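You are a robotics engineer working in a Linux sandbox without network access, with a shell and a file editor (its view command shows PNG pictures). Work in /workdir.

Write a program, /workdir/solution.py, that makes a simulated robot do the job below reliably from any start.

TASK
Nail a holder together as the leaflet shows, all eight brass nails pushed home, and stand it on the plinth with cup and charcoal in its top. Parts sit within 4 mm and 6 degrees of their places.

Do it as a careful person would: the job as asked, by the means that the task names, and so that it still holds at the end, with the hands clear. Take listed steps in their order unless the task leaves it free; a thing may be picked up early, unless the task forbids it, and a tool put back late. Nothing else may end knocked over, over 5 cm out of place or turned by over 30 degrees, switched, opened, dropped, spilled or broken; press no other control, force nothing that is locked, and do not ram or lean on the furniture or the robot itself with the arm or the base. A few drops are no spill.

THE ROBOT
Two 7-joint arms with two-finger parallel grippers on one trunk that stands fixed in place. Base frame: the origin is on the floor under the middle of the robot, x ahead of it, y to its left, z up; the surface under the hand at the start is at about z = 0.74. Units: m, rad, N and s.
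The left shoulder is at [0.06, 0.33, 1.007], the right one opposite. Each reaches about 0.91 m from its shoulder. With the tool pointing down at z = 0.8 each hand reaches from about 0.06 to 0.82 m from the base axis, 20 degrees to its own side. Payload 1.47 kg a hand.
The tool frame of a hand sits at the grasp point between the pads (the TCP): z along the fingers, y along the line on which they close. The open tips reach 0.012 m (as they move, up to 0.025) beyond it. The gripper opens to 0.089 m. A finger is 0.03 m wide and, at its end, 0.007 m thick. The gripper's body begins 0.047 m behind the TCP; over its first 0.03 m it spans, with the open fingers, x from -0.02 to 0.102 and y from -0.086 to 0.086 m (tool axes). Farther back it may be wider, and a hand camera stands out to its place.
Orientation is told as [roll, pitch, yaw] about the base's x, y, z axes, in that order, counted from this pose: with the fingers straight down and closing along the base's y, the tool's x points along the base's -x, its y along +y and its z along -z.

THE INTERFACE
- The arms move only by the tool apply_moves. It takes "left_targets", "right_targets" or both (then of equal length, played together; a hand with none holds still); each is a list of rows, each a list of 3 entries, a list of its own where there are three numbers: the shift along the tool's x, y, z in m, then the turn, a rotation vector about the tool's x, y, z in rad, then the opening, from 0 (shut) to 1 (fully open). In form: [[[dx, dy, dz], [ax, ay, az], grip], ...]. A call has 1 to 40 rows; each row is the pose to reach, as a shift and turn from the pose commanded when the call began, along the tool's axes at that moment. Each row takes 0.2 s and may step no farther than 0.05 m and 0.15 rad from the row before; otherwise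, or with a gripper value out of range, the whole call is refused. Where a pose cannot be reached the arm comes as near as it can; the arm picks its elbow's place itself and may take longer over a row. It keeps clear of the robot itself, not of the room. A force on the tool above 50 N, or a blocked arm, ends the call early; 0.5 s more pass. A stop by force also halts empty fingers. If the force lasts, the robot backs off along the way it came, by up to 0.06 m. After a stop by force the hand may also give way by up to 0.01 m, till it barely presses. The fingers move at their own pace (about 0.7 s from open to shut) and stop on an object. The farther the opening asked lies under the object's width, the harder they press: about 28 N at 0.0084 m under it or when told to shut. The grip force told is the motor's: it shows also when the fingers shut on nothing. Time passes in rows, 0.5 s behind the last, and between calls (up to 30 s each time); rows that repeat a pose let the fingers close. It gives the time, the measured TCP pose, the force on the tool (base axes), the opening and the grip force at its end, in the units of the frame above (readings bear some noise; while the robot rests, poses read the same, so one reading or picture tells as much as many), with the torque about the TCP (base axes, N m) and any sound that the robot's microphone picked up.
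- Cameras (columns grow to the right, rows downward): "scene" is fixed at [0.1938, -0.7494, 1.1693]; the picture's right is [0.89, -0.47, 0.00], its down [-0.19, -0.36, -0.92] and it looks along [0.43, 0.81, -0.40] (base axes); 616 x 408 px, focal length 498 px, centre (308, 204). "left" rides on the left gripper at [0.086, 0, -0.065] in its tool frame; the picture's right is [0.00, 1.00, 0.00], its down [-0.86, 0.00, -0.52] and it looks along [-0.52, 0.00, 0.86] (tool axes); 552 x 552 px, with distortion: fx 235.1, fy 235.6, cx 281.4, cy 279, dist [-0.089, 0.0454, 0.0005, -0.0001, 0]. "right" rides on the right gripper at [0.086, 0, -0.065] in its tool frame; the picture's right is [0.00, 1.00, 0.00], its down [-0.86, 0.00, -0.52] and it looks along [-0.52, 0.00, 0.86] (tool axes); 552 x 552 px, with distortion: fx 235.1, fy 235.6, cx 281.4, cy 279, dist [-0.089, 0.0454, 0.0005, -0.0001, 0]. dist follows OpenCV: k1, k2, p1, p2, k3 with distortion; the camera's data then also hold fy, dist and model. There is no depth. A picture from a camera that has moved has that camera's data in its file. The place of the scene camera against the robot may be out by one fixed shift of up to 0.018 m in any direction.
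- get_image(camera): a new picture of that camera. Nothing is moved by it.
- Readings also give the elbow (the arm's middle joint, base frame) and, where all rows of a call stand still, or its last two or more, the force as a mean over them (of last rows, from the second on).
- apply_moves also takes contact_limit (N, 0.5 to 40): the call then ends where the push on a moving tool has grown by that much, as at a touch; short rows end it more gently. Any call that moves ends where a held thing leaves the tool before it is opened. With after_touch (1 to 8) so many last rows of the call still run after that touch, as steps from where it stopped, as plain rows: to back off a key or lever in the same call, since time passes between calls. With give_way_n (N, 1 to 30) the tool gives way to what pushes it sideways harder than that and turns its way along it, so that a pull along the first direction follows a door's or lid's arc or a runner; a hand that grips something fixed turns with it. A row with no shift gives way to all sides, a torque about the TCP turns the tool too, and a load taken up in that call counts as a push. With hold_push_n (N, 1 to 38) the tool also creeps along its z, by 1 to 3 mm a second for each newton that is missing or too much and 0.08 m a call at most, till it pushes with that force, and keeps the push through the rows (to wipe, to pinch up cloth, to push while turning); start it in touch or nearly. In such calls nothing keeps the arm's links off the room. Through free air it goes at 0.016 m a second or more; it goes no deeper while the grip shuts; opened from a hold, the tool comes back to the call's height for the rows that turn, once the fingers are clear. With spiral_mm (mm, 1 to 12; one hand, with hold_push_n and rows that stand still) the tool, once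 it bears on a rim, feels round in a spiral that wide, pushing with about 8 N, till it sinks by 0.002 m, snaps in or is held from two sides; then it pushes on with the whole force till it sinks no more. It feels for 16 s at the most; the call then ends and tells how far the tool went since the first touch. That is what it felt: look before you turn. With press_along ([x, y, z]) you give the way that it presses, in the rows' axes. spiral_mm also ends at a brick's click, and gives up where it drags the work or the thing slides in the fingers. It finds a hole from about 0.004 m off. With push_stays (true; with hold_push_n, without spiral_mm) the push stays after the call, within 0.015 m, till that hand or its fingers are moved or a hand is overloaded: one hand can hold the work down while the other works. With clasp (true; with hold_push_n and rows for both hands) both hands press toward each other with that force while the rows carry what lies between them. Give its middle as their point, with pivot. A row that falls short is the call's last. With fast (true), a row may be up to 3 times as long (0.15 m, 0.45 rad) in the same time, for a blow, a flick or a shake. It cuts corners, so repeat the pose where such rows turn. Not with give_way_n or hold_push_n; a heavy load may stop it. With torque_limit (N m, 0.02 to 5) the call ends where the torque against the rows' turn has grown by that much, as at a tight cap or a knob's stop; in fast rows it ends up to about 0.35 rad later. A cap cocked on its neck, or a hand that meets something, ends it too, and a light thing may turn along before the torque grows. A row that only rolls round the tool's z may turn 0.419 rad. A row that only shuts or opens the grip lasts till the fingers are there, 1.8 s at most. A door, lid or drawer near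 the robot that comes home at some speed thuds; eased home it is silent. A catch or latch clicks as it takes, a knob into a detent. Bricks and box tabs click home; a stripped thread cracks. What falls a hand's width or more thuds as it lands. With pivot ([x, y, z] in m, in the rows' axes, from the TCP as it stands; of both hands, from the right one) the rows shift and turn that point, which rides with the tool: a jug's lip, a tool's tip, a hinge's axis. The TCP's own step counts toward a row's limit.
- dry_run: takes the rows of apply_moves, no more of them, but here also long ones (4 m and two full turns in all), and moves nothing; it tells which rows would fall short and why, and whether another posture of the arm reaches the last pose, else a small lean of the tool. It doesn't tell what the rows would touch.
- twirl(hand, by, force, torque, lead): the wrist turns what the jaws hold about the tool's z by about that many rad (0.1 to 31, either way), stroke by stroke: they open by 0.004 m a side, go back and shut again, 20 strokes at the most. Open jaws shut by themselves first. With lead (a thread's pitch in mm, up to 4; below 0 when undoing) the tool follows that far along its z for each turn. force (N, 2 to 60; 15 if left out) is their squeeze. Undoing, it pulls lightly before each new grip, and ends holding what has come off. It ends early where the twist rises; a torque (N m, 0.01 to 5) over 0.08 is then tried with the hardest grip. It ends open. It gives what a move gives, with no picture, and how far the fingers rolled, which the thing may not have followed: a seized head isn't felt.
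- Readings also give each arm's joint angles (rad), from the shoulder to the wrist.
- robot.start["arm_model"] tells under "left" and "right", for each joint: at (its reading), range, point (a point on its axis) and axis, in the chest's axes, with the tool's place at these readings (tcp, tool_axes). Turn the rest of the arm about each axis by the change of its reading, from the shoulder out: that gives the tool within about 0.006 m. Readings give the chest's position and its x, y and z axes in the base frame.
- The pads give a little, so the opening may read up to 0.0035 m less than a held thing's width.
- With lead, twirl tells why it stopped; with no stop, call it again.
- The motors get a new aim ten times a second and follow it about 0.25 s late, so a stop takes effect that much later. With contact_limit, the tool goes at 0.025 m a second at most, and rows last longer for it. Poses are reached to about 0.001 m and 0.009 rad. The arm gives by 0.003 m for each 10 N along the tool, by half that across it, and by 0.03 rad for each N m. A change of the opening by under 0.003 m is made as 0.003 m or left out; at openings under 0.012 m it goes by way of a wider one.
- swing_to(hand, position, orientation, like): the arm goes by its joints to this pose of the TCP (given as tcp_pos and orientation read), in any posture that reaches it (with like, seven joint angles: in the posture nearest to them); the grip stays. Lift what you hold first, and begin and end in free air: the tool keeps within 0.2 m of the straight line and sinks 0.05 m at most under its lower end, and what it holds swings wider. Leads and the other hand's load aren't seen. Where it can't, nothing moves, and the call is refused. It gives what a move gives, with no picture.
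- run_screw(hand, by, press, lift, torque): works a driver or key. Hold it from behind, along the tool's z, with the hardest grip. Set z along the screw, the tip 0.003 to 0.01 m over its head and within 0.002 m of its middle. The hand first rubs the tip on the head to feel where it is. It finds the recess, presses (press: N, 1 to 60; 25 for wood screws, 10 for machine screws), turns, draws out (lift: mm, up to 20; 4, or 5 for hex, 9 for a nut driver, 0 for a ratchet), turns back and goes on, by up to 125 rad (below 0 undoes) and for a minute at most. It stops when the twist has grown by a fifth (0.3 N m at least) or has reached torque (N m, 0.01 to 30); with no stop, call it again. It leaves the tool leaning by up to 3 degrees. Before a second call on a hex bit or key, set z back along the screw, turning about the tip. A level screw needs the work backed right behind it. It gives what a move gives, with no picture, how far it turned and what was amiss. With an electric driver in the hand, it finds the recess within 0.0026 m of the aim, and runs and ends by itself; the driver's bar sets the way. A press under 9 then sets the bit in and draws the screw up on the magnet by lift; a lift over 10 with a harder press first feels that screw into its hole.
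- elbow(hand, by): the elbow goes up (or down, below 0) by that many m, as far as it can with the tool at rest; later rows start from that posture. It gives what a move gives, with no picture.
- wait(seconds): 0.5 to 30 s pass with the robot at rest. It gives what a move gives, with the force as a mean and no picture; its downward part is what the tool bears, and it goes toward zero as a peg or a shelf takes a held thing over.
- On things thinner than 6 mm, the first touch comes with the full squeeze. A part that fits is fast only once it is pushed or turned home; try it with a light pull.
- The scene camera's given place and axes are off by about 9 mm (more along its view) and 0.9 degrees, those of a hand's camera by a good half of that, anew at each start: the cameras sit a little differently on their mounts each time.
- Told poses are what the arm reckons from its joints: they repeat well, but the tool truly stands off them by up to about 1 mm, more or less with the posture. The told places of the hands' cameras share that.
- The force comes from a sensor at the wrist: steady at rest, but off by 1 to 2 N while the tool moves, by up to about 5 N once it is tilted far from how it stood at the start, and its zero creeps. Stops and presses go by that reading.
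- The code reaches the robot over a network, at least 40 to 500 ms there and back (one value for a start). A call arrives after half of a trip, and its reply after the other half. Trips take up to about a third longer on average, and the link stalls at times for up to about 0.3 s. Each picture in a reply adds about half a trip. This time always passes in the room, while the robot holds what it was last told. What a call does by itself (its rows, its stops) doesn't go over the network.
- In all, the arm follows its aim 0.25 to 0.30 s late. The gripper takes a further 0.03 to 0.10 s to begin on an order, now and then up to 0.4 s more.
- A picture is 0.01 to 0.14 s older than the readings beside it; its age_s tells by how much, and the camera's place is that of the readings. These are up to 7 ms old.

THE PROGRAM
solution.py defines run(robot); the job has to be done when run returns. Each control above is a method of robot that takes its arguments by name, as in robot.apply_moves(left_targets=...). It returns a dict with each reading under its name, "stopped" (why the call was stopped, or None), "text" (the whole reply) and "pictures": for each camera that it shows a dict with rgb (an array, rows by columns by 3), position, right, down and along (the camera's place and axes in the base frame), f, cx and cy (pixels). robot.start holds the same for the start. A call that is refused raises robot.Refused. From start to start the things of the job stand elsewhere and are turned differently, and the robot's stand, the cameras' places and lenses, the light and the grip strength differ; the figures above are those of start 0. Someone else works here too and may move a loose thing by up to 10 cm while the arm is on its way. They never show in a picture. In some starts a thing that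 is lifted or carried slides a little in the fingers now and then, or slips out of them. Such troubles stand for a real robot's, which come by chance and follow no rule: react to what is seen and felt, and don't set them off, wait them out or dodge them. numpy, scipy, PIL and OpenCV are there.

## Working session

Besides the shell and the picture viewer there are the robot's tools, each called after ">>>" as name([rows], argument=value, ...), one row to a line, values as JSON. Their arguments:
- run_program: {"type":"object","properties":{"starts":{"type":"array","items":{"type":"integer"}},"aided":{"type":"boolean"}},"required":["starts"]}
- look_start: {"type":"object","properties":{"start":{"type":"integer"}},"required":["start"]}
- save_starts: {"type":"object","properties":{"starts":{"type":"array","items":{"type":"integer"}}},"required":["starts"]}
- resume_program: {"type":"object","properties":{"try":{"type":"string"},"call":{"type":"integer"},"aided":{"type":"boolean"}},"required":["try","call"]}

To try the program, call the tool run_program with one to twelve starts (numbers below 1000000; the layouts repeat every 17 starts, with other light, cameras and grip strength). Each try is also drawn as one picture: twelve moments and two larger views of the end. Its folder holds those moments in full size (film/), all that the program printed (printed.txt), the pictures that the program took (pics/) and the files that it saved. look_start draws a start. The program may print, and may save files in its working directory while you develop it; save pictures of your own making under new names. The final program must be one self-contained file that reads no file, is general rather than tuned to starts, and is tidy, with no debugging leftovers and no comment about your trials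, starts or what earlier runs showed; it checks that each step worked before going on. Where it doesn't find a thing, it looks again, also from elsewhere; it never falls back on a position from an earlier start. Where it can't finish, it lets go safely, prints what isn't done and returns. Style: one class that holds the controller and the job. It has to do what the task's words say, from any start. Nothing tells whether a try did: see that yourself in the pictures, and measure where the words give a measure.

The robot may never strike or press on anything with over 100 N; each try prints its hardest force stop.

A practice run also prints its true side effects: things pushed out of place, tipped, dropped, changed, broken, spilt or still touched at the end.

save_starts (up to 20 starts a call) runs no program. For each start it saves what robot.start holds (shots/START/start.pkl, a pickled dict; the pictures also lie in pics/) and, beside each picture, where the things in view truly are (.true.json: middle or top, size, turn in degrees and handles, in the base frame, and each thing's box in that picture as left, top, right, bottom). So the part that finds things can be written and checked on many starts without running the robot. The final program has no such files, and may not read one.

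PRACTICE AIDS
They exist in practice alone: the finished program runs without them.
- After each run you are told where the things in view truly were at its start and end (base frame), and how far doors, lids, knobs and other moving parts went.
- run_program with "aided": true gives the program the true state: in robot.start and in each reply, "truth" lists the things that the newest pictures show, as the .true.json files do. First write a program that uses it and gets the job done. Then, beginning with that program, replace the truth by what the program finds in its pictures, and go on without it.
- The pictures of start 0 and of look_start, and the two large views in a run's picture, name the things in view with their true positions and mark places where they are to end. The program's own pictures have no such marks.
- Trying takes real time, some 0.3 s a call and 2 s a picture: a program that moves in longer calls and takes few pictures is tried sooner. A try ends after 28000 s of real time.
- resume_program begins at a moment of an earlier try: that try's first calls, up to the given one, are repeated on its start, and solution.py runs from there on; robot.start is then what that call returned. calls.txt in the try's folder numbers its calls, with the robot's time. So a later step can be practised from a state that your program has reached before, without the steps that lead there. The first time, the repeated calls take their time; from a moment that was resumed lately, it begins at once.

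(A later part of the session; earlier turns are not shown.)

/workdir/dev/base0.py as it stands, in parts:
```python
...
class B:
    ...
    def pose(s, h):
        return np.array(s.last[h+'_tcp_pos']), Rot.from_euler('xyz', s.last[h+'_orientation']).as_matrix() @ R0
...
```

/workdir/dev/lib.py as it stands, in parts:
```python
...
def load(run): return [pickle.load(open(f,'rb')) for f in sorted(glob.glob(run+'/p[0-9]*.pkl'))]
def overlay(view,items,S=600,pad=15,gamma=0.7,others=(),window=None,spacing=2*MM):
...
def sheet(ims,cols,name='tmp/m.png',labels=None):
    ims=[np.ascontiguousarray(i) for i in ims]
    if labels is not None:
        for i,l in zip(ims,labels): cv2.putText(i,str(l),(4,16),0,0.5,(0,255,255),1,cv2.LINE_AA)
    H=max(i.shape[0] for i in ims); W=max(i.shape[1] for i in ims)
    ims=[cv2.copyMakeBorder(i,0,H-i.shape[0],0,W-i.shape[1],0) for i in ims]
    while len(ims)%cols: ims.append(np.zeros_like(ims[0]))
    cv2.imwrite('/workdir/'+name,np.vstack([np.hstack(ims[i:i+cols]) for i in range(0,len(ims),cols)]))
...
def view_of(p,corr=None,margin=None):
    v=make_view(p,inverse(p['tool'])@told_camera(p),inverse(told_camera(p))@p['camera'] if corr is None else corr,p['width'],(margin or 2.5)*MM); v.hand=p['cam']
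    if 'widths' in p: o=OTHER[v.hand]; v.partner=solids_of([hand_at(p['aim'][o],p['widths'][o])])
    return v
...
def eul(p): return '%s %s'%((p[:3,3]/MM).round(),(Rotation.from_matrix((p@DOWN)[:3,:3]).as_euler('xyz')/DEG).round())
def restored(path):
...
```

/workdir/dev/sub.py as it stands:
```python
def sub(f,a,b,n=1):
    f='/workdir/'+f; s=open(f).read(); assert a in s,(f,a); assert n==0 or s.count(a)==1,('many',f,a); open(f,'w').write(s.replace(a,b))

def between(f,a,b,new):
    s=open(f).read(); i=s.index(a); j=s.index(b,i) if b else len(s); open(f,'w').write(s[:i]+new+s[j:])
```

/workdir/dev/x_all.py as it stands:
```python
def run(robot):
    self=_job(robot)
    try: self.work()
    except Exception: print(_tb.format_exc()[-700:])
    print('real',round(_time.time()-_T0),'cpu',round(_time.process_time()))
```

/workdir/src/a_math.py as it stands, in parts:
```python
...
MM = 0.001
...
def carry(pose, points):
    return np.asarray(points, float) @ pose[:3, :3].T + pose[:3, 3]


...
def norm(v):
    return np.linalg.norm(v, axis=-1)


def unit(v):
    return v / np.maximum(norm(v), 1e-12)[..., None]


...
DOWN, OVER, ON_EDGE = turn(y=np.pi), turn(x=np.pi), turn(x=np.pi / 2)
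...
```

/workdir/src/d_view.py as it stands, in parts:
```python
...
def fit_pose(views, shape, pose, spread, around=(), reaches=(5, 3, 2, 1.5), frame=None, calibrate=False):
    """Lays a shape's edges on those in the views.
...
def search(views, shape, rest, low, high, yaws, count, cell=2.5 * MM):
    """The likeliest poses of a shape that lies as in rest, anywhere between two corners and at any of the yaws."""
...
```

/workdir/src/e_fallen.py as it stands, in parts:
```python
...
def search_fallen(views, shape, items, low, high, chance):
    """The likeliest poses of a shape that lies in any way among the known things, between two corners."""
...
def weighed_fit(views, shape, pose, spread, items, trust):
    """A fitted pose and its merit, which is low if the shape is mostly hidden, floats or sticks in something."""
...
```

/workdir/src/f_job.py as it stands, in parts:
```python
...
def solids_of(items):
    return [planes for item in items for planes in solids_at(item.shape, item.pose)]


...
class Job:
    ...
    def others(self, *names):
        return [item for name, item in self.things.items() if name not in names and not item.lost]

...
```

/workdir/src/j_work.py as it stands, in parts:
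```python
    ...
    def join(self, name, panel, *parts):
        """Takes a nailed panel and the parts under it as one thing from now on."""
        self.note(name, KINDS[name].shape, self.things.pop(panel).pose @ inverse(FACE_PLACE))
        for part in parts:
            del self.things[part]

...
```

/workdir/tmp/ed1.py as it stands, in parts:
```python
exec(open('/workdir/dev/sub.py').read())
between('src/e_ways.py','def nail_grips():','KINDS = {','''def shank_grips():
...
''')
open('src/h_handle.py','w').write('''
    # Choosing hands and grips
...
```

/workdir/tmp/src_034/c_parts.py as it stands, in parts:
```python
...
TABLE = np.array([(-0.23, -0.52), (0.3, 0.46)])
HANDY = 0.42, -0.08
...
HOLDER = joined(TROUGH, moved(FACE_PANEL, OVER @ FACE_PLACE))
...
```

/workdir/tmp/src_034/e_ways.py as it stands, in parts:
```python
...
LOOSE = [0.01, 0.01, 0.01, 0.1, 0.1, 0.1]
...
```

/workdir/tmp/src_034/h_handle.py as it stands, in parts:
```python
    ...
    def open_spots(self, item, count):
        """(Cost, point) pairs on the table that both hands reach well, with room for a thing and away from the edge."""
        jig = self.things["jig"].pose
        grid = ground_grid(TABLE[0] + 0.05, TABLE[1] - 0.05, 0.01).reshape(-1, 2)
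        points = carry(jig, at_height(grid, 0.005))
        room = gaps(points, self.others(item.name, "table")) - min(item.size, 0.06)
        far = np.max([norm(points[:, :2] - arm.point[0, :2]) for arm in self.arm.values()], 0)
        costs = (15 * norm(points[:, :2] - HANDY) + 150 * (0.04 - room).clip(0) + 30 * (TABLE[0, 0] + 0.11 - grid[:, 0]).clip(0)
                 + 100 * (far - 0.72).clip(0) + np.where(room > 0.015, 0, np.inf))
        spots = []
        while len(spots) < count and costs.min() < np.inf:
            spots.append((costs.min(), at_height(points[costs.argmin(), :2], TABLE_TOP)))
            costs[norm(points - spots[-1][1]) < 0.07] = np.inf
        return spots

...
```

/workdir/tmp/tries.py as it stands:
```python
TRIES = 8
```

```bash
cd /workdir; cat > dev/t_fall2.py <<'EOF'
exec(open('/workdir/dev/lib.py').read())
self=restored('runs/034_start128/state0693.pkl'); it=self.things['holder']; O=self.others('holder'); jig=self.things['jig'].pose; ims=[]
for a in map(int,sys.argv[2:]):
    P=[pickle.load(open('runs/034_start128/p%03d.pkl'%i,'rb')) for i in range(a,a+5)]; V=[view_of(p) for p in P]
    S=np.array([[0.346,-0.334,0.784],[0.293,-0.387,0.775]]); K=np.array([[0.315,-0.363,0.811],[0.323,-0.358,0.748]])
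    best=None
    for sy in (1,-1):
        y=sy*unit(S[0]-S[1]); z=unit(K[0]-K[1]); T=np.eye(4); T[:3,:3]=Rotation.from_matrix(np.c_[np.cross(y,z),y,z]).as_matrix(); T[:3,3]=np.mean([*S,*K],0)
        F,m=weighed_fit(V,HOLDER,T,LOOSE,O,1); print(a,'true',eul(F@DOWN),round(m,2),round(fit_pose(V,HOLDER,T,LOOSE,solids_of(O),(4,3,2,1.5))[1],2))
        if not best or m>best[1]: best=F,m
    middle=np.clip(it.pose[:2,3],*(jig[:2,3]+TABLE*0.8)); t=time.time()
    C=search_fallen(V,HOLDER,O,middle-0.2,middle+0.2,self.chance); print('search',round(time.time()-t),len(C)); t=time.time()
    err=lambda p:cdist(carry(p,HOLDER.corners),carry(best[0],HOLDER.corners)).min(1).max()/MM
    print(' err',[round(err(p)) for p in C])
    F=[weighed_fit(V,HOLDER,p,LOOSE,O,1) for p in C]; print(' err',[round(err(p)) for p,m in F],[round(100*m) for p,m in F],round(time.time()-t))
    pickle.dump((best,C,F),open('tmp/fall%d.pkl'%a,'wb'))
    ims+=[overlay(V[k],[(HOLDER,best[0])],330) for k in (1,3)]+[overlay(V[k],[(HOLDER,max(F,key=lambda f:f[1])[0])],330) for k in (1,3)]
sheet(ims,4,sys.argv[1])
EOF
dev/T dev/t_fall2.py tmp/m.png 94 116 -- tmp/n.png 138 160
```

```text
94 true [ 319. -360.  780.] [  8.  -1. -46.] 0.14 0.22
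94 true [ 319. -360.  779.] [ -8.   2. 135.] 0.08 0.69
search 11 23
 err [21, 22, 21, 211, 30, 136, 51, 40, 42, 83, 117, 150, 87, 38, 173, 146, 100, 87, 54, 171, 152, 184, 55]
 err [19, 19, 19, 212, 28, 136, 49, 40, 42, 82, 117, 149, 86, 39, 174, 145, 99, 86, 53, 172, 152, 183, 57] [8, 8, 8, 19, 23, 17, 18, 31, 31, 23, 11, 17, 11, 25, 13, 16, 13, 19, 13, 17, 19, 18, 25] 2
116 true [ 319. -360.  780.] [  7.  -1. -46.] 0.15 0.24
116 true [ 319. -360.  779.] [ -8.   2. 135.] 0.09 0.7
search 11 23
 err [20, 19, 21, 55, 21, 57, 21, 63, 278, 24, 76, 65, 60, 65, 177, 45, 77, 69, 123, 83, 28, 110, 54]
 err [18, 19, 19, 57, 18, 56, 19, 61, 278, 23, 77, 62, 55, 67, 178, 46, 78, 71, 124, 83, 28, 110, 58] [9, 8, 8, 30, 9, 32, 8, 28, 21, 35, 20, 27, 11, 20, 14, 23, 18, 20, 18, 23, 30, 18, 29] 2
138 true [ 320. -360.  780.] [  8.  -1. -47.] 0.2 0.27
138 true [ 319. -360.  780.] [ -8.   2. 135.] 0.09 0.68
search 11 23
 err [21, 21, 22, 21, 23, 22, 48, 22, 76, 60, 148, 22, 166, 60, 300, 164, 186, 176, 174, 210, 24, 59, 59]
 err [19, 19, 19, 19, 19, 19, 47, 19, 75, 61, 148, 19, 169, 59, 301, 164, 186, 176, 174, 210, 19, 60, 57] [9, 9, 9, 10, 9, 9, 24, 9, 14, 24, 1, 9, 2, 27, 10, 16, 16, 6, 15, 16, 9, 24, 29] 2
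160 true [ 319. -361.  779.] [  8.  -2. -46.] 0.13 0.24
160 true [ 319. -360.  779.] [ -8.   2. 135.] 0.08 0.71
search 11 23
 err [22, 22, 226, 21, 203, 56, 181, 207, 207, 197, 188, 21, 56, 24, 227, 65, 69, 22, 241, 187, 195, 152, 149]
 err [18, 18, 226, 18, 203, 56, 181, 206, 207, 197, 188, 18, 54, 19, 226, 65, 66, 18, 240, 184, 195, 152, 149] [8, 8, 18, 8, 17, 30, 24, 18, 4, 14, 15, 8, 26, 13, 18, 32, 28, 8, 12, 18, 16, 13, 19] 2
```

View /workdir/tmp/m.png

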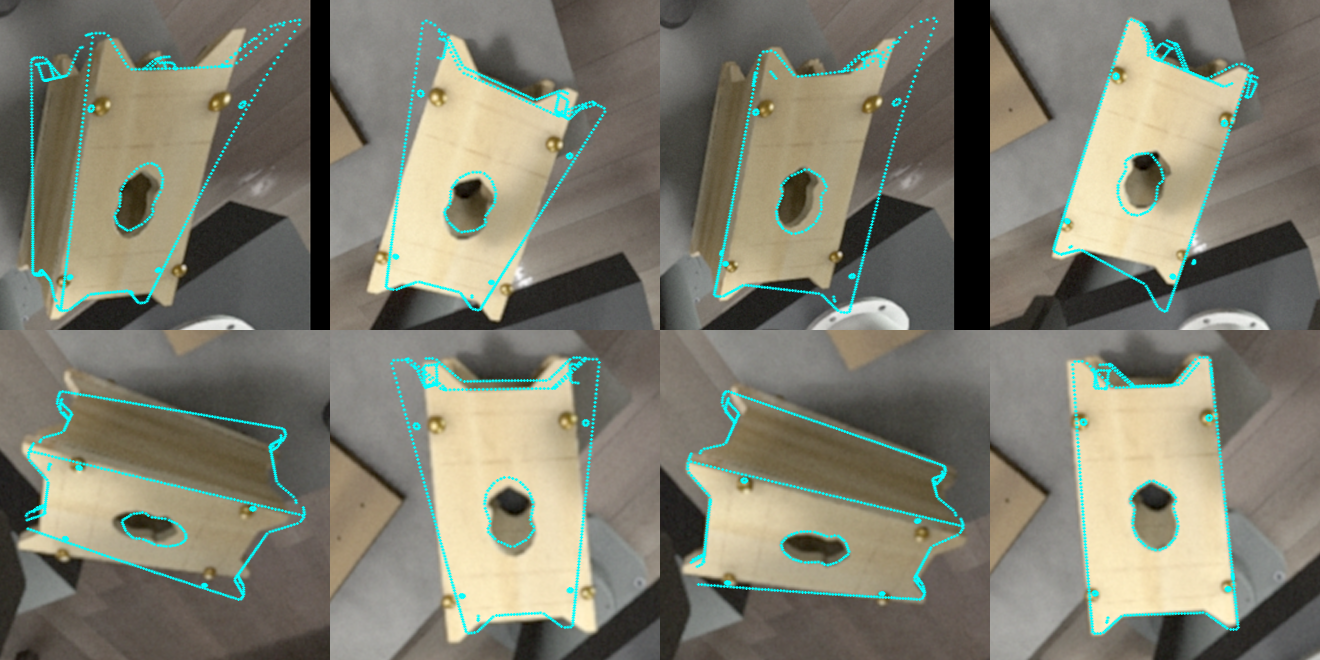

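```bash
cd /workdir; cat > tmp/t.py <<'EOF'
exec(open('/workdir/dev/lib.py').read())
import re
for run in sorted(glob.glob('runs/034_*')):
    L=open(run+'/log.txt').read(); out=[]
    for name,key in (('trough','after push nail 4 home in keyhole panel 1'),('holder','after push nail 4 home in keyhole panel 2')):
        n=int(re.search(r'STATE (\d+) '+key,L).group(1)); self=restored(run+'/state%04d.pkl'%n)
        jig=self.things['jig'].pose
        out.append(' '.join('%.1f(%d,%d)'%(c,(s[0]-jig[0,3]+0.23)*1000,s[1]*1000) for c,s in self.open_spots(self.things[name],3)))
    print(run[9:],' | '.join(out))
EOF
python3 tmp/t.py; cat > tmp/e.py <<'EOF'
exec(open('/workdir/dev/sub.py').read())
sub('src/h_handle.py', '''        costs = (15 * norm(points[:, :2] - HANDY) + 150 * (0.04 - room).clip(0) + 30 * (TABLE[0, 0] + 0.11 - grid[:, 0]).clip(0)
                 + 100 * (far - 0.72).clip(0) + np.where(room > 0.015, 0, np.inf))
''', '''        inside = grid[:, 0] - TABLE[0, 0]
        costs = (15 * norm(points[:, :2] - HANDY) + 150 * (0.04 - room).clip(0) + np.where(room > 0.015, 0, np.inf)
                 + 30 * (0.11 - inside).clip(0) + 100 * (item.size - inside).clip(0) + 100 * (far - 0.72).clip(0))
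''')
EOF
python3 tmp/e.py; echo; python3 tmp/t.py
```

```text
start108 9.9(350,-239) 14.2(420,-259) 20.5(420,-339) | 9.9(350,-239) 10.0(110,-389) 14.2(420,-259)
start119 14.0(240,-269) 19.1(250,-339) 19.8(310,-289) | 13.6(50,-350) 13.8(260,-269) 15.5(310,-219)
start120 21.1(401,-198) 26.3(189,400) 26.5(411,-268) | 21.1(401,-198) 25.9(189,400) 26.5(411,-268)
start123 18.6(109,429) 20.3(240,-390) 23.4(310,-380) | 18.6(109,429) 18.9(160,-440) 19.4(250,-410)
start126 10.0(49,359) 11.5(119,339) 15.7(99,409) | 3.8(240,-220) 10.0(49,359) 10.7(119,359)
start128 25.1(99,480) 32.0(409,330) 38.5(429,400) | 13.5(50,-379) 24.9(109,480) 29.2(379,330)
start129 20.4(49,-439) 33.7(440,269) 35.4(359,-400) | 20.4(49,-439) 27.5(359,-300) 31.0(400,279)
start130 17.0(200,-329) 29.3(49,509) 32.6(119,529) | 9.8(50,-340) 11.6(120,-340) 15.8(190,-339)
start133 22.5(49,-440) 26.1(119,-430) 37.6(419,-300) | 22.5(49,-440) 26.1(119,-430) 33.8(379,-300)
start134 17.9(51,-380) 40.3(419,320) 43.8(429,390) | 17.0(51,-390) 37.2(389,330) 41.4(389,400)
start74 10.0(350,-239) 14.3(420,-259) 20.6(420,-339) | 10.0(350,-239) 10.1(110,-390) 14.3(420,-259)
start91 10.0(350,-239) 14.3(420,-259) 20.5(420,-339) | 10.0(350,-239) 10.0(111,-389) 14.3(420,-259)

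start108 9.9(350,-239) 14.2(420,-259) 20.5(420,-339) | 9.9(350,-239) 10.0(110,-389) 14.2(420,-259)
start119 14.0(240,-269) 19.1(250,-339) 19.8(310,-289) | 13.8(260,-269) 15.5(310,-219) 18.7(50,-350)
start120 21.1(401,-198) 26.3(189,400) 26.5(411,-268) | 21.1(401,-198) 25.9(189,400) 26.5(411,-268)
start123 18.6(109,429) 20.3(240,-390) 23.4(310,-380) | 18.6(109,429) 18.9(160,-440) 19.4(250,-410)
start126 10.3(99,359) 17.5(109,429) 21.7(400,-290) | 3.8(240,-220) 10.3(99,359) 17.5(109,429)
start128 25.2(99,480) 32.0(409,330) 38.5(429,400) | 18.0(60,-369) 24.9(109,480) 29.2(379,330)
start129 24.8(69,-430) 33.7(440,269) 35.4(359,-400) | 24.8(69,-430) 27.5(359,-300) 31.0(400,279)
start130 17.0(200,-329) 31.4(99,519) 33.7(179,499) | 10.8(100,-340) 14.5(170,-340) 17.9(240,-319)
start133 24.1(99,-430) 37.6(419,-300) 38.3(440,269) | 24.1(99,-430) 33.8(379,-300) 35.2(400,279)
start134 22.0(61,-370) 40.3(419,320) 43.8(429,390) | 18.7(101,-370) 37.2(389,330) 41.4(389,400)
start74 10.0(350,-239) 14.3(420,-259) 20.6(420,-339) | 10.0(350,-239) 10.1(110,-390) 14.3(420,-259)
start91 10.0(350,-239) 14.3(420,-259) 20.5(420,-339) | 10.0(350,-239) 10.0(111,-389) 14.3(420,-259)
```

```bash
cd /workdir; python3 dev/build.py dev/x_all.py tmp/tries.py; rm -f runs/034_start{91,108,119,120,126,129,130,133}/p0[0-6]*.pkl; du -sh runs
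```

```text
built 2321
unused: []
unknown attrs: []
5.3G	runs
```

>>> run_program(starts=[74,128,138,139,140,141,144,145,148,149,152,157], aided=true)

```text
start 74: the program ran to its end; ended at 1250 s after 662 calls; force stops 0; side effects: none; picture: runs/035_start74/film.png
truly, at the start (base frame, m): small plinth middle [0.435, -0.163, 0.76], turned -102.0 degrees; drilled side panel middle [0.301, 0.376, 0.78], turned -105.0 degrees; drilled side panel middle [0.255, 0.388, 0.78], turned -105.0 degrees; drilled keyhole panel middle [0.439, 0.306, 0.764], turned -180.0 degrees; drilled keyhole panel middle [0.438, 0.431, 0.764], turned -180.0 degrees; tin cup middle [0.443, -0.294, 0.76], turned -149.0 degrees; charcoal tablet middle [0.274, -0.036, 0.748], turned -171.0 degrees; brass dome nail middle [0.229, -0.036, 0.744], turned 139.0 degrees; brass dome nail middle [0.28, -0.381, 0.744], turned 114.0 degrees; brass dome nail middle [0.619, -0.268, 0.744], turned 135.0 degrees; brass dome nail middle [0.315, -0.332, 0.744], turned 86.0 degrees; brass dome nail middle [0.247, 0.079, 0.744], turned -152.0 degrees; brass dome nail middle [0.264, 0.039, 0.744], turned 52.0 degrees; brass dome nail middle [0.299, -0.119, 0.744], turned 6.0 degrees; brass dome nail middle [0.366, -0.433, 0.744], turned -115.0 degrees; leaflet middle [0.648, 0.046, 0.873], turned -91.0 degrees
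truly, at the end (base frame, m): small plinth middle [0.435, -0.163, 0.76], turned -102.0 degrees; drilled side panel middle [0.471, -0.172, 0.835], turned 168.0 degrees; drilled side panel middle [0.398, -0.157, 0.835], turned -12.0 degrees; drilled keyhole panel middle [0.428, -0.196, 0.836], turned 78.0 degrees; drilled keyhole panel middle [0.441, -0.133, 0.836], turned -102.0 degrees; tin cup middle [0.435, -0.164, 0.884], turned -102.0 degrees; charcoal tablet middle [0.435, -0.165, 0.876], turned 86.0 degrees; brass dome nail middle [0.387, -0.188, 0.885], turned -13.0 degrees; brass dome nail middle [0.468, -0.205, 0.885], turned -11.0 degrees; brass dome nail middle [0.397, -0.183, 0.785], turned -12.0 degrees; brass dome nail middle [0.461, -0.197, 0.785], turned -12.0 degrees; panel rest middle [0.439, 0.366, 0.75], turned -90.0 degrees; nail block middle [0.312, -0.22, 0.746], turned -90.0 degrees; slotted block middle [0.277, 0.382, 0.754], turned -105.0 degrees; leaflet middle [0.648, 0.046, 0.873], turned -91.0 degrees
The holder is nailed together and stands on the plinth with cup and charcoal.
real 2169 cpu 226

start 128: the program ran to its end; ended at 1398 s after 689 calls; force stops 0; side effects: none; picture: runs/035_start128/film.png
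truly, at the start (base frame, m): small plinth middle [0.553, -0.188, 0.76], turned -77.0 degrees; drilled side panel middle [0.414, 0.326, 0.78], turned -104.0 degrees; drilled side panel middle [0.367, 0.338, 0.78], turned -104.0 degrees; drilled keyhole panel middle [0.558, 0.344, 0.764], turned 170.0 degrees; drilled keyhole panel middle [0.58, 0.467, 0.764], turned 170.0 degrees; tin cup middle [0.642, -0.362, 0.76], turned 169.0 degrees; charcoal tablet middle [0.455, -0.393, 0.748], turned 168.0 degrees; brass dome nail middle [0.532, -0.338, 0.744], turned -128.0 degrees; brass dome nail middle [0.387, 0.049, 0.744], turned 7.0 degrees; brass dome nail middle [0.411, -0.363, 0.744], turned 56.0 degrees; brass dome nail middle [0.351, 0.01, 0.744], turned -23.0 degrees; brass dome nail middle [0.353, -0.35, 0.744], turned 29.0 degrees; brass dome nail middle [0.527, -0.28, 0.744], turned 38.0 degrees; brass dome nail middle [0.342, -0.306, 0.744], turned -82.0 degrees; brass dome nail middle [0.39, -0.083, 0.744], turned -47.0 degrees; leaflet middle [0.746, 0.04, 0.873], turned -90.0 degrees
truly, at the end (base frame, m): small plinth middle [0.554, -0.188, 0.76], turned -77.0 degrees; drilled side panel middle [0.591, -0.18, 0.835], turned -169.0 degrees; drilled side panel middle [0.518, -0.196, 0.835], turned 12.0 degrees; drilled keyhole panel middle [0.561, -0.219, 0.836], turned 102.0 degrees; drilled keyhole panel middle [0.548, -0.157, 0.836], turned -78.0 degrees; tin cup middle [0.555, -0.187, 0.884], turned -79.0 degrees; charcoal tablet middle [0.555, -0.187, 0.876], turned -167.0 degrees; brass dome nail middle [0.593, -0.207, 0.785], turned 13.0 degrees; brass dome nail middle [0.516, -0.169, 0.785], turned -170.0 degrees; brass dome nail middle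 [0.602, -0.212, 0.885], turned 11.0 degrees; brass dome nail middle [0.507, -0.164, 0.885], turned -169.0 degrees; brass dome nail middle [0.52, -0.228, 0.885], turned 11.0 degrees; brass dome nail middle [0.527, -0.221, 0.785], turned 11.0 degrees; slotted block middle [0.39, 0.332, 0.754], turned -104.0 degrees; nail block middle [0.412, -0.22, 0.746], turned -90.0 degrees; panel rest middle [0.569, 0.403, 0.75], turned -100.0 degrees
The holder is nailed together and stands on the plinth with cup and charcoal.
real 2870 cpu 194

start 138: the program ran to its end; ended at 1638 s after 844 calls; force stops 0; side effects: none; picture: runs/035_start138/film.png
truly, at the start (base frame, m): small plinth middle [0.564, -0.067, 0.76], turned -80.0 degrees; drilled side panel middle [0.412, 0.458, 0.78], turned -72.0 degrees; drilled side panel middle [0.366, 0.443, 0.78], turned -72.0 degrees; drilled keyhole panel middle [0.55, 0.413, 0.764], turned 180.0 degrees; drilled keyhole panel middle [0.55, 0.538, 0.764], turned 180.0 degrees; tin cup middle [0.633, -0.209, 0.76], turned 63.0 degrees; charcoal tablet middle [0.546, -0.2, 0.748], turned -102.0 degrees; brass dome nail middle [0.521, -0.263, 0.744], turned 100.0 degrees; brass dome nail middle [0.423, -0.254, 0.744], turned 9.0 degrees; brass dome nail middle [0.384, 0.086, 0.744], turned 111.0 degrees; brass dome nail middle [0.476, -0.147, 0.744], turned -92.0 degrees; brass dome nail middle [0.345, 0.03, 0.744], turned 135.0 degrees; nail block middle [0.412, -0.12, 0.746], turned -90.0 degrees
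truly, at the end (base frame, m): small plinth middle [0.564, -0.067, 0.76], turned -80.0 degrees; drilled side panel middle [0.601, -0.061, 0.835], turned -170.0 degrees; drilled side panel middle [0.528, -0.074, 0.835], turned 10.0 degrees; drilled keyhole panel middle [0.57, -0.099, 0.836], turned 100.0 degrees; drilled keyhole panel middle [0.559, -0.036, 0.836], turned -80.0 degrees; tin cup middle [0.565, -0.067, 0.884], turned 100.0 degrees; charcoal tablet middle [0.566, -0.066, 0.876], turned -146.0 degrees; brass dome nail middle [0.601, -0.088, 0.785], turned 8.0 degrees; brass dome nail middle [0.536, -0.099, 0.785], turned 10.0 degrees; brass dome nail middle [0.529, -0.107, 0.885], turned 9.0 degrees; brass dome nail middle [0.611, -0.093, 0.885], turned 10.0 degrees; slotted block middle [0.389, 0.45, 0.754], turned -72.0 degrees; nail block middle [0.412, -0.12, 0.746], turned -90.0 degrees; panel rest middle [0.55, 0.473, 0.75], turned -90.0 degrees
truly, parts that move: light switch turns from -8 (shut) to 8 (open) degrees: 8 at the start, 8 to 8 on the way, 8 at the end
T#86 the left hand missed the nail 6
T#156 the left hand met something
T#304 the right hand missed the nail 7
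The holder is nailed together and stands on the plinth with cup and charcoal.
real 2682 cpu 460

start 139: the program ran to its end; ended at 1582 s after 884 calls; force stops 0; side effects: none; picture: runs/035_start139/film.png
truly, at the start (base frame, m): small plinth middle [0.663, -0.139, 0.76], turned 70.0 degrees; drilled side panel middle [0.515, 0.335, 0.78], turned -74.0 degrees; drilled side panel middle [0.469, 0.322, 0.78], turned -74.0 degrees; drilled keyhole panel middle [0.642, 0.291, 0.764], turned 179.0 degrees; drilled keyhole panel middle [0.644, 0.416, 0.764], turned 179.0 degrees; tin cup middle [0.669, -0.343, 0.76], turned 102.0 degrees; charcoal tablet middle [0.576, -0.337, 0.748], turned 176.0 degrees; brass dome nail middle [0.436, -0.114, 0.744], turned -171.0 degrees; brass dome nail middle [0.433, -0.318, 0.744], turned -173.0 degrees; brass dome nail middle [0.457, -0.171, 0.744], turned 82.0 degrees; brass dome nail middle [0.478, 0.081, 0.744], turned -156.0 degrees; brass dome nail middle [0.458, -0.213, 0.744], turned -114.0 degrees; nail block middle [0.512, -0.22, 0.746], turned -90.0 degrees; slotted block middle [0.492, 0.329, 0.754], turned -74.0 degrees
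truly, at the end (base frame, m): small plinth middle [0.663, -0.139, 0.76], turned 70.0 degrees; drilled side panel middle [0.698, -0.152, 0.836], turned 161.0 degrees; drilled side panel middle [0.628, -0.127, 0.835], turned -20.0 degrees; drilled keyhole panel middle [0.652, -0.17, 0.836], turned 71.0 degrees; drilled keyhole panel middle [0.674, -0.109, 0.836], turned -110.0 degrees; tin cup middle [0.664, -0.14, 0.884], turned 70.0 degrees; charcoal tablet middle [0.664, -0.14, 0.876], turned 103.0 degrees; brass dome nail middle [0.685, -0.176, 0.786], turned -16.0 degrees; brass dome nail middle [0.613, -0.157, 0.885], turned -165.0 degrees; brass dome nail middle [0.623, -0.154, 0.785], turned -19.0 degrees; brass dome nail middle [0.691, -0.184, 0.885], turned 159.0 degrees; slotted block middle [0.491, 0.329, 0.754], turned -74.0 degrees; nail block middle [0.512, -0.22, 0.746], turned -90.0 degrees; panel rest middle [0.643, 0.351, 0.75], turned -91.0 degrees
T#91 the nail 8 slipped out of the right hand
T#179 the right hand missed the nail 1
T#326 the nail 7 slipped out of the right hand
T#740 the right hand missed the nail 3
The holder is nailed together and stands on the plinth with cup and charcoal.
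real 2495 cpu 284

start 140: the program ran to its end; ended at 1421 s after 731 calls; force stops 0; side effects: none; picture: runs/035_start140/film.png
truly, at the start (base frame, m): small plinth middle [0.305, 0.037, 0.76], turned -8.0 degrees; drilled side panel middle [0.359, 0.286, 0.78], turned -99.0 degrees; drilled side panel middle [0.312, 0.294, 0.78], turned -99.0 degrees; drilled keyhole panel middle [0.498, 0.288, 0.764], turned 179.0 degrees; drilled keyhole panel middle [0.5, 0.413, 0.764], turned 179.0 degrees; tin cup middle [0.602, -0.26, 0.76], turned -100.0 degrees; charcoal tablet middle [0.302, -0.4, 0.748], turned -149.0 degrees; brass dome nail middle [0.29, -0.294, 0.744], turned -16.0 degrees; brass dome nail middle [0.439, -0.459, 0.744], turned 161.0 degrees; brass dome nail middle [0.469, -0.223, 0.744], turned 168.0 degrees; brass dome nail middle [0.441, -0.168, 0.744], turned -63.0 degrees; brass dome nail middle [0.441, -0.268, 0.744], turned 112.0 degrees; nail block middle [0.362, -0.27, 0.746], turned -90.0 degrees; slotted block middle [0.335, 0.29, 0.754], turned -99.0 degrees; leaflet middle [0.7, 0.044, 0.873], turned -89.0 degrees; panel rest middle [0.499, 0.348, 0.75], turned -91.0 degrees
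truly, at the end (base frame, m): small plinth middle [0.305, 0.037, 0.76], turned -8.0 degrees; drilled side panel middle [0.299, 0.001, 0.835], turned 82.0 degrees; drilled side panel middle [0.309, 0.074, 0.835], turned -98.0 degrees; drilled keyhole panel middle [0.272, 0.042, 0.836], turned -8.0 degrees; drilled keyhole panel middle [0.336, 0.033, 0.836], turned 172.0 degrees; tin cup middle [0.304, 0.038, 0.884], turned 172.0 degrees; brass dome nail middle [0.335, 0.066, 0.785], turned 82.0 degrees; brass dome nail middle [0.331, -0.008, 0.885], turned 81.0 degrees; nail block middle [0.362, -0.27, 0.746], turned -90.0 degrees; slotted block middle [0.335, 0.29, 0.754], turned -99.0 degrees; panel rest middle [0.499, 0.348, 0.75], turned -91.0 degrees; leaflet middle [0.7, 0.044, 0.873], turned -89.0 degrees; brass thumb nut middle [0.48, 0.65, 0.747], turned -90.0 degrees; short slat middle [0.352, 0.66, 0.753], turned 0.0 degrees; brass thumb nut middle [0.545, 0.65, 0.747], turned -90.0 degrees
truly, parts that move: light switch turns from -8 (shut) to 8 (open) degrees: 8 at the start, 8 to 8 on the way, 8 at the end
T#194 the nail 2 isn't where it was
T#686 the right arm finds no free way
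The holder is nailed together and stands on the plinth with cup and charcoal.
real 2494 cpu 219

start 141: the program ran to its end; ended at 1353 s after 721 calls; force stops 0; side effects: none; picture: runs/035_start141/film.png
truly, at the start (base frame, m): small plinth middle [0.504, -0.115, 0.76], turned 163.0 degrees; drilled side panel middle [0.352, 0.428, 0.78], turned -81.0 degrees; drilled side panel middle [0.304, 0.42, 0.78], turned -81.0 degrees; drilled keyhole panel middle [0.474, 0.342, 0.764], turned 180.0 degrees; drilled keyhole panel middle [0.475, 0.467, 0.764], turned 180.0 degrees; tin cup middle [0.49, -0.268, 0.76], turned -102.0 degrees; charcoal tablet middle [0.566, -0.285, 0.748], turned 1.0 degrees; brass dome nail middle [0.336, -0.018, 0.744], turned 91.0 degrees; brass dome nail middle [0.282, 0.126, 0.744], turned -56.0 degrees; brass dome nail middle [0.29, -0.113, 0.744], turned 168.0 degrees; brass dome nail middle [0.288, 0.015, 0.744], turned -150.0 degrees; brass dome nail middle [0.337, -0.073, 0.744], turned 64.0 degrees; brass dome nail middle [0.355, -0.322, 0.744], turned 171.0 degrees; brass dome nail middle [0.381, -0.108, 0.744], turned 59.0 degrees; nail block middle [0.36, -0.243, 0.746], turned -90.0 degrees; leaflet middle [0.694, 0.096, 0.873], turned -92.0 degrees
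truly, at the end (base frame, m): small plinth middle [0.504, -0.115, 0.76], turned 163.0 degrees; drilled side panel middle [0.493, -0.15, 0.835], turned 73.0 degrees; drilled side panel middle [0.515, -0.078, 0.835], turned -107.0 degrees; drilled keyhole panel middle [0.473, -0.105, 0.836], turned -17.0 degrees; drilled keyhole panel middle [0.535, -0.123, 0.836], turned 163.0 degrees; tin cup middle [0.504, -0.113, 0.884], turned -17.0 degrees; charcoal tablet middle [0.504, -0.113, 0.876], turned 77.0 degrees; brass dome nail middle [0.523, -0.164, 0.885], turned 72.0 degrees; brass dome nail middle [0.46, -0.145, 0.885], turned 74.0 degrees; brass dome nail middle [0.488, -0.074, 0.785], turned -105.0 degrees; brass dome nail middle [0.539, -0.09, 0.785], turned 74.0 degrees; brass dome nail middle [0.547, -0.084, 0.885], turned 73.0 degrees; brass dome nail middle [0.484, -0.065, 0.885], turned 85.0 degrees; brass dome nail middle [0.519, -0.154, 0.785], turned 72.0 degrees; brass dome nail middle [0.469, -0.138, 0.785], turned -106.0 degrees; nail block middle [0.36, -0.243, 0.746], turned -90.0 degrees
The holder is nailed together and stands on the plinth with cup and charcoal.
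real 2381 cpu 236

start 144: the program ran to its end; ended at 1483 s after 782 calls; force stops 0; side effects: none; picture: runs/035_start144/film.png
truly, at the start (base frame, m): small plinth middle [0.579, -0.049, 0.76], turned 25.0 degrees; drilled side panel middle [0.454, 0.499, 0.78], turned -98.0 degrees; drilled side panel middle [0.406, 0.506, 0.78], turned -98.0 degrees; drilled keyhole panel middle [0.622, 0.491, 0.764], turned -167.0 degrees; drilled keyhole panel middle [0.595, 0.613, 0.764], turned -167.0 degrees; tin cup middle [0.48, -0.244, 0.76], turned 152.0 degrees; charcoal tablet middle [0.663, -0.2, 0.748], turned 134.0 degrees; brass dome nail middle [0.384, -0.089, 0.744], turned 168.0 degrees; brass dome nail middle [0.408, 0.142, 0.744], turned 91.0 degrees; brass dome nail middle [0.395, 0.179, 0.744], turned -130.0 degrees; brass dome nail middle [0.396, -0.149, 0.744], turned -124.0 degrees; brass dome nail middle [0.468, 0.156, 0.744], turned 64.0 degrees; nail block middle [0.462, -0.07, 0.746], turned -90.0 degrees; slotted block middle [0.43, 0.503, 0.754], turned -98.0 degrees; leaflet middle [0.786, 0.197, 0.873], turned -90.0 degrees
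truly, at the end (base frame, m): small plinth middle [0.61, -0.086, 0.76], turned 26.0 degrees; drilled side panel middle [0.627, -0.12, 0.835], turned 116.0 degrees; drilled side panel middle [0.594, -0.053, 0.835], turned -64.0 degrees; drilled keyhole panel middle [0.581, -0.101, 0.836], turned 26.0 degrees; drilled keyhole panel middle [0.639, -0.073, 0.836], turned -154.0 degrees; tin cup middle [0.61, -0.086, 0.884], turned -154.0 degrees; charcoal tablet middle [0.61, -0.087, 0.876], turned 127.0 degrees; brass dome nail middle [0.601, -0.128, 0.785], turned 117.0 degrees; brass dome nail middle [0.572, -0.068, 0.785], turned 115.0 degrees; brass dome nail middle [0.563, -0.064, 0.885], turned -77.0 degrees; brass dome nail middle [0.599, -0.138, 0.885], turned -65.0 degrees; slotted block middle [0.429, 0.503, 0.754], turned -98.0 degrees; nail block middle [0.462, -0.07, 0.746], turned -90.0 degrees; panel rest middle [0.609, 0.55, 0.75], turned -77.0 degrees; leaflet middle [0.786, 0.197, 0.873], turned -90.0 degrees
truly, parts that move: light switch turns from -8 (shut) to 8 (open) degrees: 8 at the start, 8 to 8 on the way, 8 at the end
T#97 the right hand missed the nail 1
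T#166 the nail 7 slipped out of the right hand
T#702 the plinth isn't where it was
The holder is nailed together and stands on the plinth with cup and charcoal.
real 2435 cpu 248

start 145: the program ran to its end; ended at 1196 s after 674 calls; force stops 0; side effects: none; picture: runs/035_start145/film.png
truly, at the start (base frame, m): small plinth middle [0.553, -0.188, 0.76], turned -77.0 degrees; drilled side panel middle [0.414, 0.326, 0.78], turned -104.0 degrees; drilled side panel middle [0.367, 0.338, 0.78], turned -104.0 degrees; drilled keyhole panel middle [0.558, 0.343, 0.764], turned 170.0 degrees; drilled keyhole panel middle [0.581, 0.466, 0.764], turned 170.0 degrees; tin cup middle [0.642, -0.362, 0.76], turned 169.0 degrees; charcoal tablet middle [0.455, -0.393, 0.748], turned 168.0 degrees; brass dome nail middle [0.532, -0.339, 0.744], turned -128.0 degrees; brass dome nail middle [0.411, -0.363, 0.744], turned 56.0 degrees; brass dome nail middle [0.351, 0.01, 0.744], turned -23.0 degrees; brass dome nail middle [0.353, -0.351, 0.744], turned 29.0 degrees; brass dome nail middle [0.526, -0.28, 0.744], turned 38.0 degrees; brass dome nail middle [0.342, -0.306, 0.744], turned -82.0 degrees; brass dome nail middle [0.39, -0.083, 0.744], turned -47.0 degrees; nail block middle [0.412, -0.22, 0.746], turned -90.0 degrees; leaflet middle [0.746, 0.04, 0.873], turned -90.0 degrees
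truly, at the end (base frame, m): small plinth middle [0.581, -0.2, 0.76], turned -79.0 degrees; drilled side panel middle [0.618, -0.194, 0.835], turned -170.0 degrees; drilled side panel middle [0.544, -0.207, 0.835], turned 11.0 degrees; drilled keyhole panel middle [0.575, -0.169, 0.836], turned -80.0 degrees; drilled keyhole panel middle [0.587, -0.232, 0.836], turned 100.0 degrees; tin cup middle [0.581, -0.2, 0.884], turned -79.0 degrees; charcoal tablet middle [0.581, -0.201, 0.876], turned -127.0 degrees; brass dome nail middle [0.618, -0.22, 0.785], turned 11.0 degrees; brass dome nail middle [0.628, -0.225, 0.885], turned 10.0 degrees; brass dome nail middle [0.546, -0.24, 0.885], turned 9.0 degrees; brass dome nail middle [0.553, -0.233, 0.785], turned 11.0 degrees; slotted block middle [0.391, 0.332, 0.754], turned -104.0 degrees; nail block middle [0.412, -0.22, 0.746], turned -90.0 degrees; panel rest middle [0.569, 0.402, 0.75], turned -100.0 degrees; leaflet middle [0.746, 0.04, 0.873], turned -90.0 degrees
T#603 the plinth isn't where it was
The holder is nailed together and stands on the plinth with cup and charcoal.
real 2166 cpu 219

start 148: the program ran to its end; ended at 1731 s after 902 calls; force stops 0; side effects: none; picture: runs/035_start148/film.png
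truly, at the start (base frame, m): small plinth middle [0.742, -0.065, 0.76], turned 16.0 degrees; drilled side panel middle [0.61, 0.378, 0.78], turned -105.0 degrees; drilled side panel middle [0.564, 0.39, 0.78], turned -105.0 degrees; drilled keyhole panel middle [0.745, 0.429, 0.764], turned -172.0 degrees; drilled keyhole panel middle [0.727, 0.553, 0.764], turned -172.0 degrees; tin cup middle [0.9, -0.222, 0.76], turned 8.0 degrees; charcoal tablet middle [0.757, -0.245, 0.748], turned -87.0 degrees; brass dome nail middle [0.643, -0.239, 0.744], turned 26.0 degrees; nail block middle [0.612, -0.12, 0.746], turned -90.0 degrees
truly, at the end (base frame, m): small plinth middle [0.742, -0.065, 0.76], turned 16.0 degrees; drilled side panel middle [0.751, -0.102, 0.835], turned 106.0 degrees; drilled side panel middle [0.731, -0.03, 0.835], turned -74.0 degrees; drilled keyhole panel middle [0.71, -0.075, 0.836], turned 16.0 degrees; drilled keyhole panel middle [0.772, -0.057, 0.836], turned -164.0 degrees; tin cup middle [0.742, -0.067, 0.884], turned 17.0 degrees; charcoal tablet middle [0.74, -0.069, 0.876], turned -105.0 degrees; brass dome nail middle [0.698, -0.035, 0.885], turned 7.0 degrees; brass dome nail middle [0.725, -0.105, 0.785], turned -74.0 degrees; brass dome nail middle [0.721, -0.115, 0.885], turned 142.0 degrees; brass dome nail middle [0.707, -0.041, 0.785], turned 106.0 degrees; slotted block middle [0.587, 0.384, 0.754], turned -105.0 degrees; nail block middle [0.612, -0.12, 0.746], turned -90.0 degrees; panel rest middle [0.736, 0.488, 0.75], turned -82.0 degrees
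The holder is nailed together and stands on the plinth with cup and charcoal.
real 3162 cpu 336

start 149: the program ran to its end; ended at 1439 s after 775 calls; force stops 0; side effects: none; picture: runs/035_start149/film.png
truly, at the start (base frame, m): small plinth middle [0.615, -0.002, 0.76], turned -100.0 degrees; drilled side panel middle [0.464, 0.499, 0.78], turned -87.0 degrees; drilled side panel middle [0.416, 0.496, 0.78], turned -87.0 degrees; drilled keyhole panel middle [0.59, 0.445, 0.764], turned -178.0 degrees; drilled keyhole panel middle [0.586, 0.57, 0.764], turned -178.0 degrees; tin cup middle [0.614, -0.116, 0.76], turned -180.0 degrees; charcoal tablet middle [0.764, -0.184, 0.748], turned 31.0 degrees; brass dome nail middle [0.436, 0.034, 0.744], turned -126.0 degrees; brass dome nail middle [0.533, -0.08, 0.744], turned 154.0 degrees; brass dome nail middle [0.41, -0.071, 0.744], turned -61.0 degrees; brass dome nail middle [0.438, 0.164, 0.744], turned 141.0 degrees; brass dome nail middle [0.514, 0.049, 0.744], turned -73.0 degrees; brass dome nail middle [0.374, -0.158, 0.744], turned 139.0 degrees; brass dome nail middle [0.645, -0.242, 0.744], turned -156.0 degrees; slotted block middle [0.44, 0.498, 0.754], turned -87.0 degrees; nail block middle [0.462, -0.07, 0.746], turned -90.0 degrees
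truly, at the end (base frame, m): small plinth middle [0.615, -0.002, 0.76], turned -100.0 degrees; drilled side panel middle [0.653, -0.009, 0.835], turned 170.0 degrees; drilled side panel middle [0.578, 0.004, 0.835], turned -10.0 degrees; drilled keyhole panel middle [0.62, 0.029, 0.836], turned -100.0 degrees; drilled keyhole panel middle [0.61, -0.034, 0.836], turned 80.0 degrees; tin cup middle [0.614, -0.003, 0.884], turned -99.0 degrees; charcoal tablet middle [0.615, -0.002, 0.876], turned 88.0 degrees; brass dome nail middle [0.579, 0.037, 0.885], turned 169.0 degrees; slotted block middle [0.44, 0.498, 0.754], turned -86.0 degrees; nail block middle [0.462, -0.07, 0.746], turned -90.0 degrees; panel rest middle [0.588, 0.505, 0.75], turned -88.0 degrees; leaflet middle [0.79, 0.203, 0.873], turned -89.0 degrees
T#38 the side panel 1 doesn't come to rest where it should
T#51 the side panel 1 doesn't come to rest where it should
The holder is nailed together and stands on the plinth with cup and charcoal.
real 2592 cpu 220

start 152: the program ran to its end; ended at 1742 s after 832 calls; force stops 0; side effects: none; picture: runs/035_start152/film.png
truly, at the start (base frame, m): small plinth middle [0.572, -0.371, 0.76], turned 79.0 degrees; drilled side panel middle [0.51, 0.314, 0.78], turned -79.0 degrees; drilled side panel middle [0.463, 0.305, 0.78], turned -79.0 degrees; drilled keyhole panel middle [0.709, 0.321, 0.764], turned -180.0 degrees; drilled keyhole panel middle [0.708, 0.446, 0.764], turned -180.0 degrees; tin cup middle [0.757, -0.342, 0.76], turned -25.0 degrees; charcoal tablet middle [0.465, -0.074, 0.748], turned -33.0 degrees; brass dome nail middle [0.48, 0.189, 0.744], turned -100.0 degrees; brass dome nail middle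 [0.645, -0.155, 0.744], turned -40.0 degrees; brass dome nail middle [0.6, -0.28, 0.744], turned 175.0 degrees; brass dome nail middle [0.474, 0.014, 0.744], turned 59.0 degrees; brass dome nail middle [0.638, -0.193, 0.744], turned -14.0 degrees; brass dome nail middle [0.426, -0.125, 0.744], turned 163.0 degrees; brass dome nail middle [0.433, -0.274, 0.744], turned -73.0 degrees; slotted block middle [0.487, 0.31, 0.754], turned -79.0 degrees; nail block middle [0.512, -0.22, 0.746], turned -90.0 degrees
truly, at the end (base frame, m): small plinth middle [0.571, -0.371, 0.76], turned 80.0 degrees; drilled side panel middle [0.609, -0.379, 0.835], turned 170.0 degrees; drilled side panel middle [0.535, -0.366, 0.835], turned -10.0 degrees; drilled keyhole panel middle [0.566, -0.404, 0.836], turned 80.0 degrees; drilled keyhole panel middle [0.578, -0.341, 0.836], turned -100.0 degrees; tin cup middle [0.574, -0.37, 0.884], turned 80.0 degrees; charcoal tablet middle [0.573, -0.363, 0.876], turned -99.0 degrees; brass dome nail middle [0.601, -0.404, 0.785], turned 169.0 degrees; brass dome nail middle [0.525, -0.397, 0.885], turned 170.0 degrees; brass dome nail middle [0.534, -0.393, 0.785], turned -10.0 degrees; brass dome nail middle [0.608, -0.412, 0.885], turned 23.0 degrees; brass dome nail middle [0.62, -0.347, 0.885], turned 170.0 degrees; slotted block middle [0.486, 0.31, 0.754], turned -79.0 degrees; nail block middle [0.512, -0.22, 0.746], turned -90.0 degrees; panel rest middle [0.709, 0.381, 0.75], turned -90.0 degrees
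T#797 the charcoal isn't where it was
T#813 the charcoal isn't where it was
T#831 there is no way to shift the charcoal
T#832 there is no way to shift the charcoal
T#832 there is no way to shift the charcoal
T#832 there is no way to shift the charcoal
T#832 there is no way to shift the charcoal
T#832 there is no way to shift the charcoal
Stopped because there is no way to shift the charcoal. Not done: lay the charcoal in the cup
real 3182 cpu 628

start 157: the program ran to its end; ended at 1516 s after 727 calls; force stops 0; side effects: none; picture: runs/035_start157/film.png
truly, at the start (base frame, m): small plinth middle [0.305, 0.037, 0.76], turned -8.0 degrees; drilled side panel middle [0.359, 0.286, 0.78], turned -99.0 degrees; drilled side panel middle [0.312, 0.294, 0.78], turned -99.0 degrees; drilled keyhole panel middle [0.498, 0.288, 0.764], turned 179.0 degrees; drilled keyhole panel middle [0.5, 0.413, 0.764], turned 179.0 degrees; tin cup middle [0.602, -0.26, 0.76], turned -100.0 degrees; charcoal tablet middle [0.302, -0.4, 0.748], turned -149.0 degrees; brass dome nail middle [0.527, -0.173, 0.744], turned -132.0 degrees; brass dome nail middle [0.29, -0.294, 0.744], turned -16.0 degrees; brass dome nail middle [0.439, -0.459, 0.744], turned 161.0 degrees; brass dome nail middle [0.533, -0.225, 0.744], turned 132.0 degrees; brass dome nail middle [0.469, -0.223, 0.744], turned 168.0 degrees; brass dome nail middle [0.441, -0.168, 0.744], turned -63.0 degrees; brass dome nail middle [0.441, -0.268, 0.744], turned 112.0 degrees; nail block middle [0.362, -0.27, 0.746], turned -90.0 degrees; leaflet middle [0.7, 0.044, 0.873], turned -89.0 degrees
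truly, at the end (base frame, m): small plinth middle [0.305, 0.037, 0.76], turned -8.0 degrees; drilled side panel middle [0.3, 0.0, 0.835], turned 82.0 degrees; drilled side panel middle [0.31, 0.074, 0.835], turned -98.0 degrees; drilled keyhole panel middle [0.273, 0.042, 0.836], turned -8.0 degrees; drilled keyhole panel middle [0.337, 0.033, 0.836], turned 172.0 degrees; tin cup middle [0.305, 0.038, 0.884], turned 172.0 degrees; charcoal tablet middle [0.302, 0.038, 0.876], turned 42.0 degrees; brass dome nail middle [0.336, 0.067, 0.785], turned -97.0 degrees; slotted block middle [0.335, 0.29, 0.754], turned -99.0 degrees; nail block middle [0.362, -0.27, 0.746], turned -90.0 degrees; panel rest middle [0.499, 0.348, 0.75], turned -91.0 degrees; leaflet middle [0.7, 0.044, 0.873], turned -89.0 degrees
T#87 the nail 3 slipped out of the right hand
T#683 the right arm finds no free way
The holder is nailed together and stands on the plinth with cup and charcoal.
real 2553 cpu 221
```

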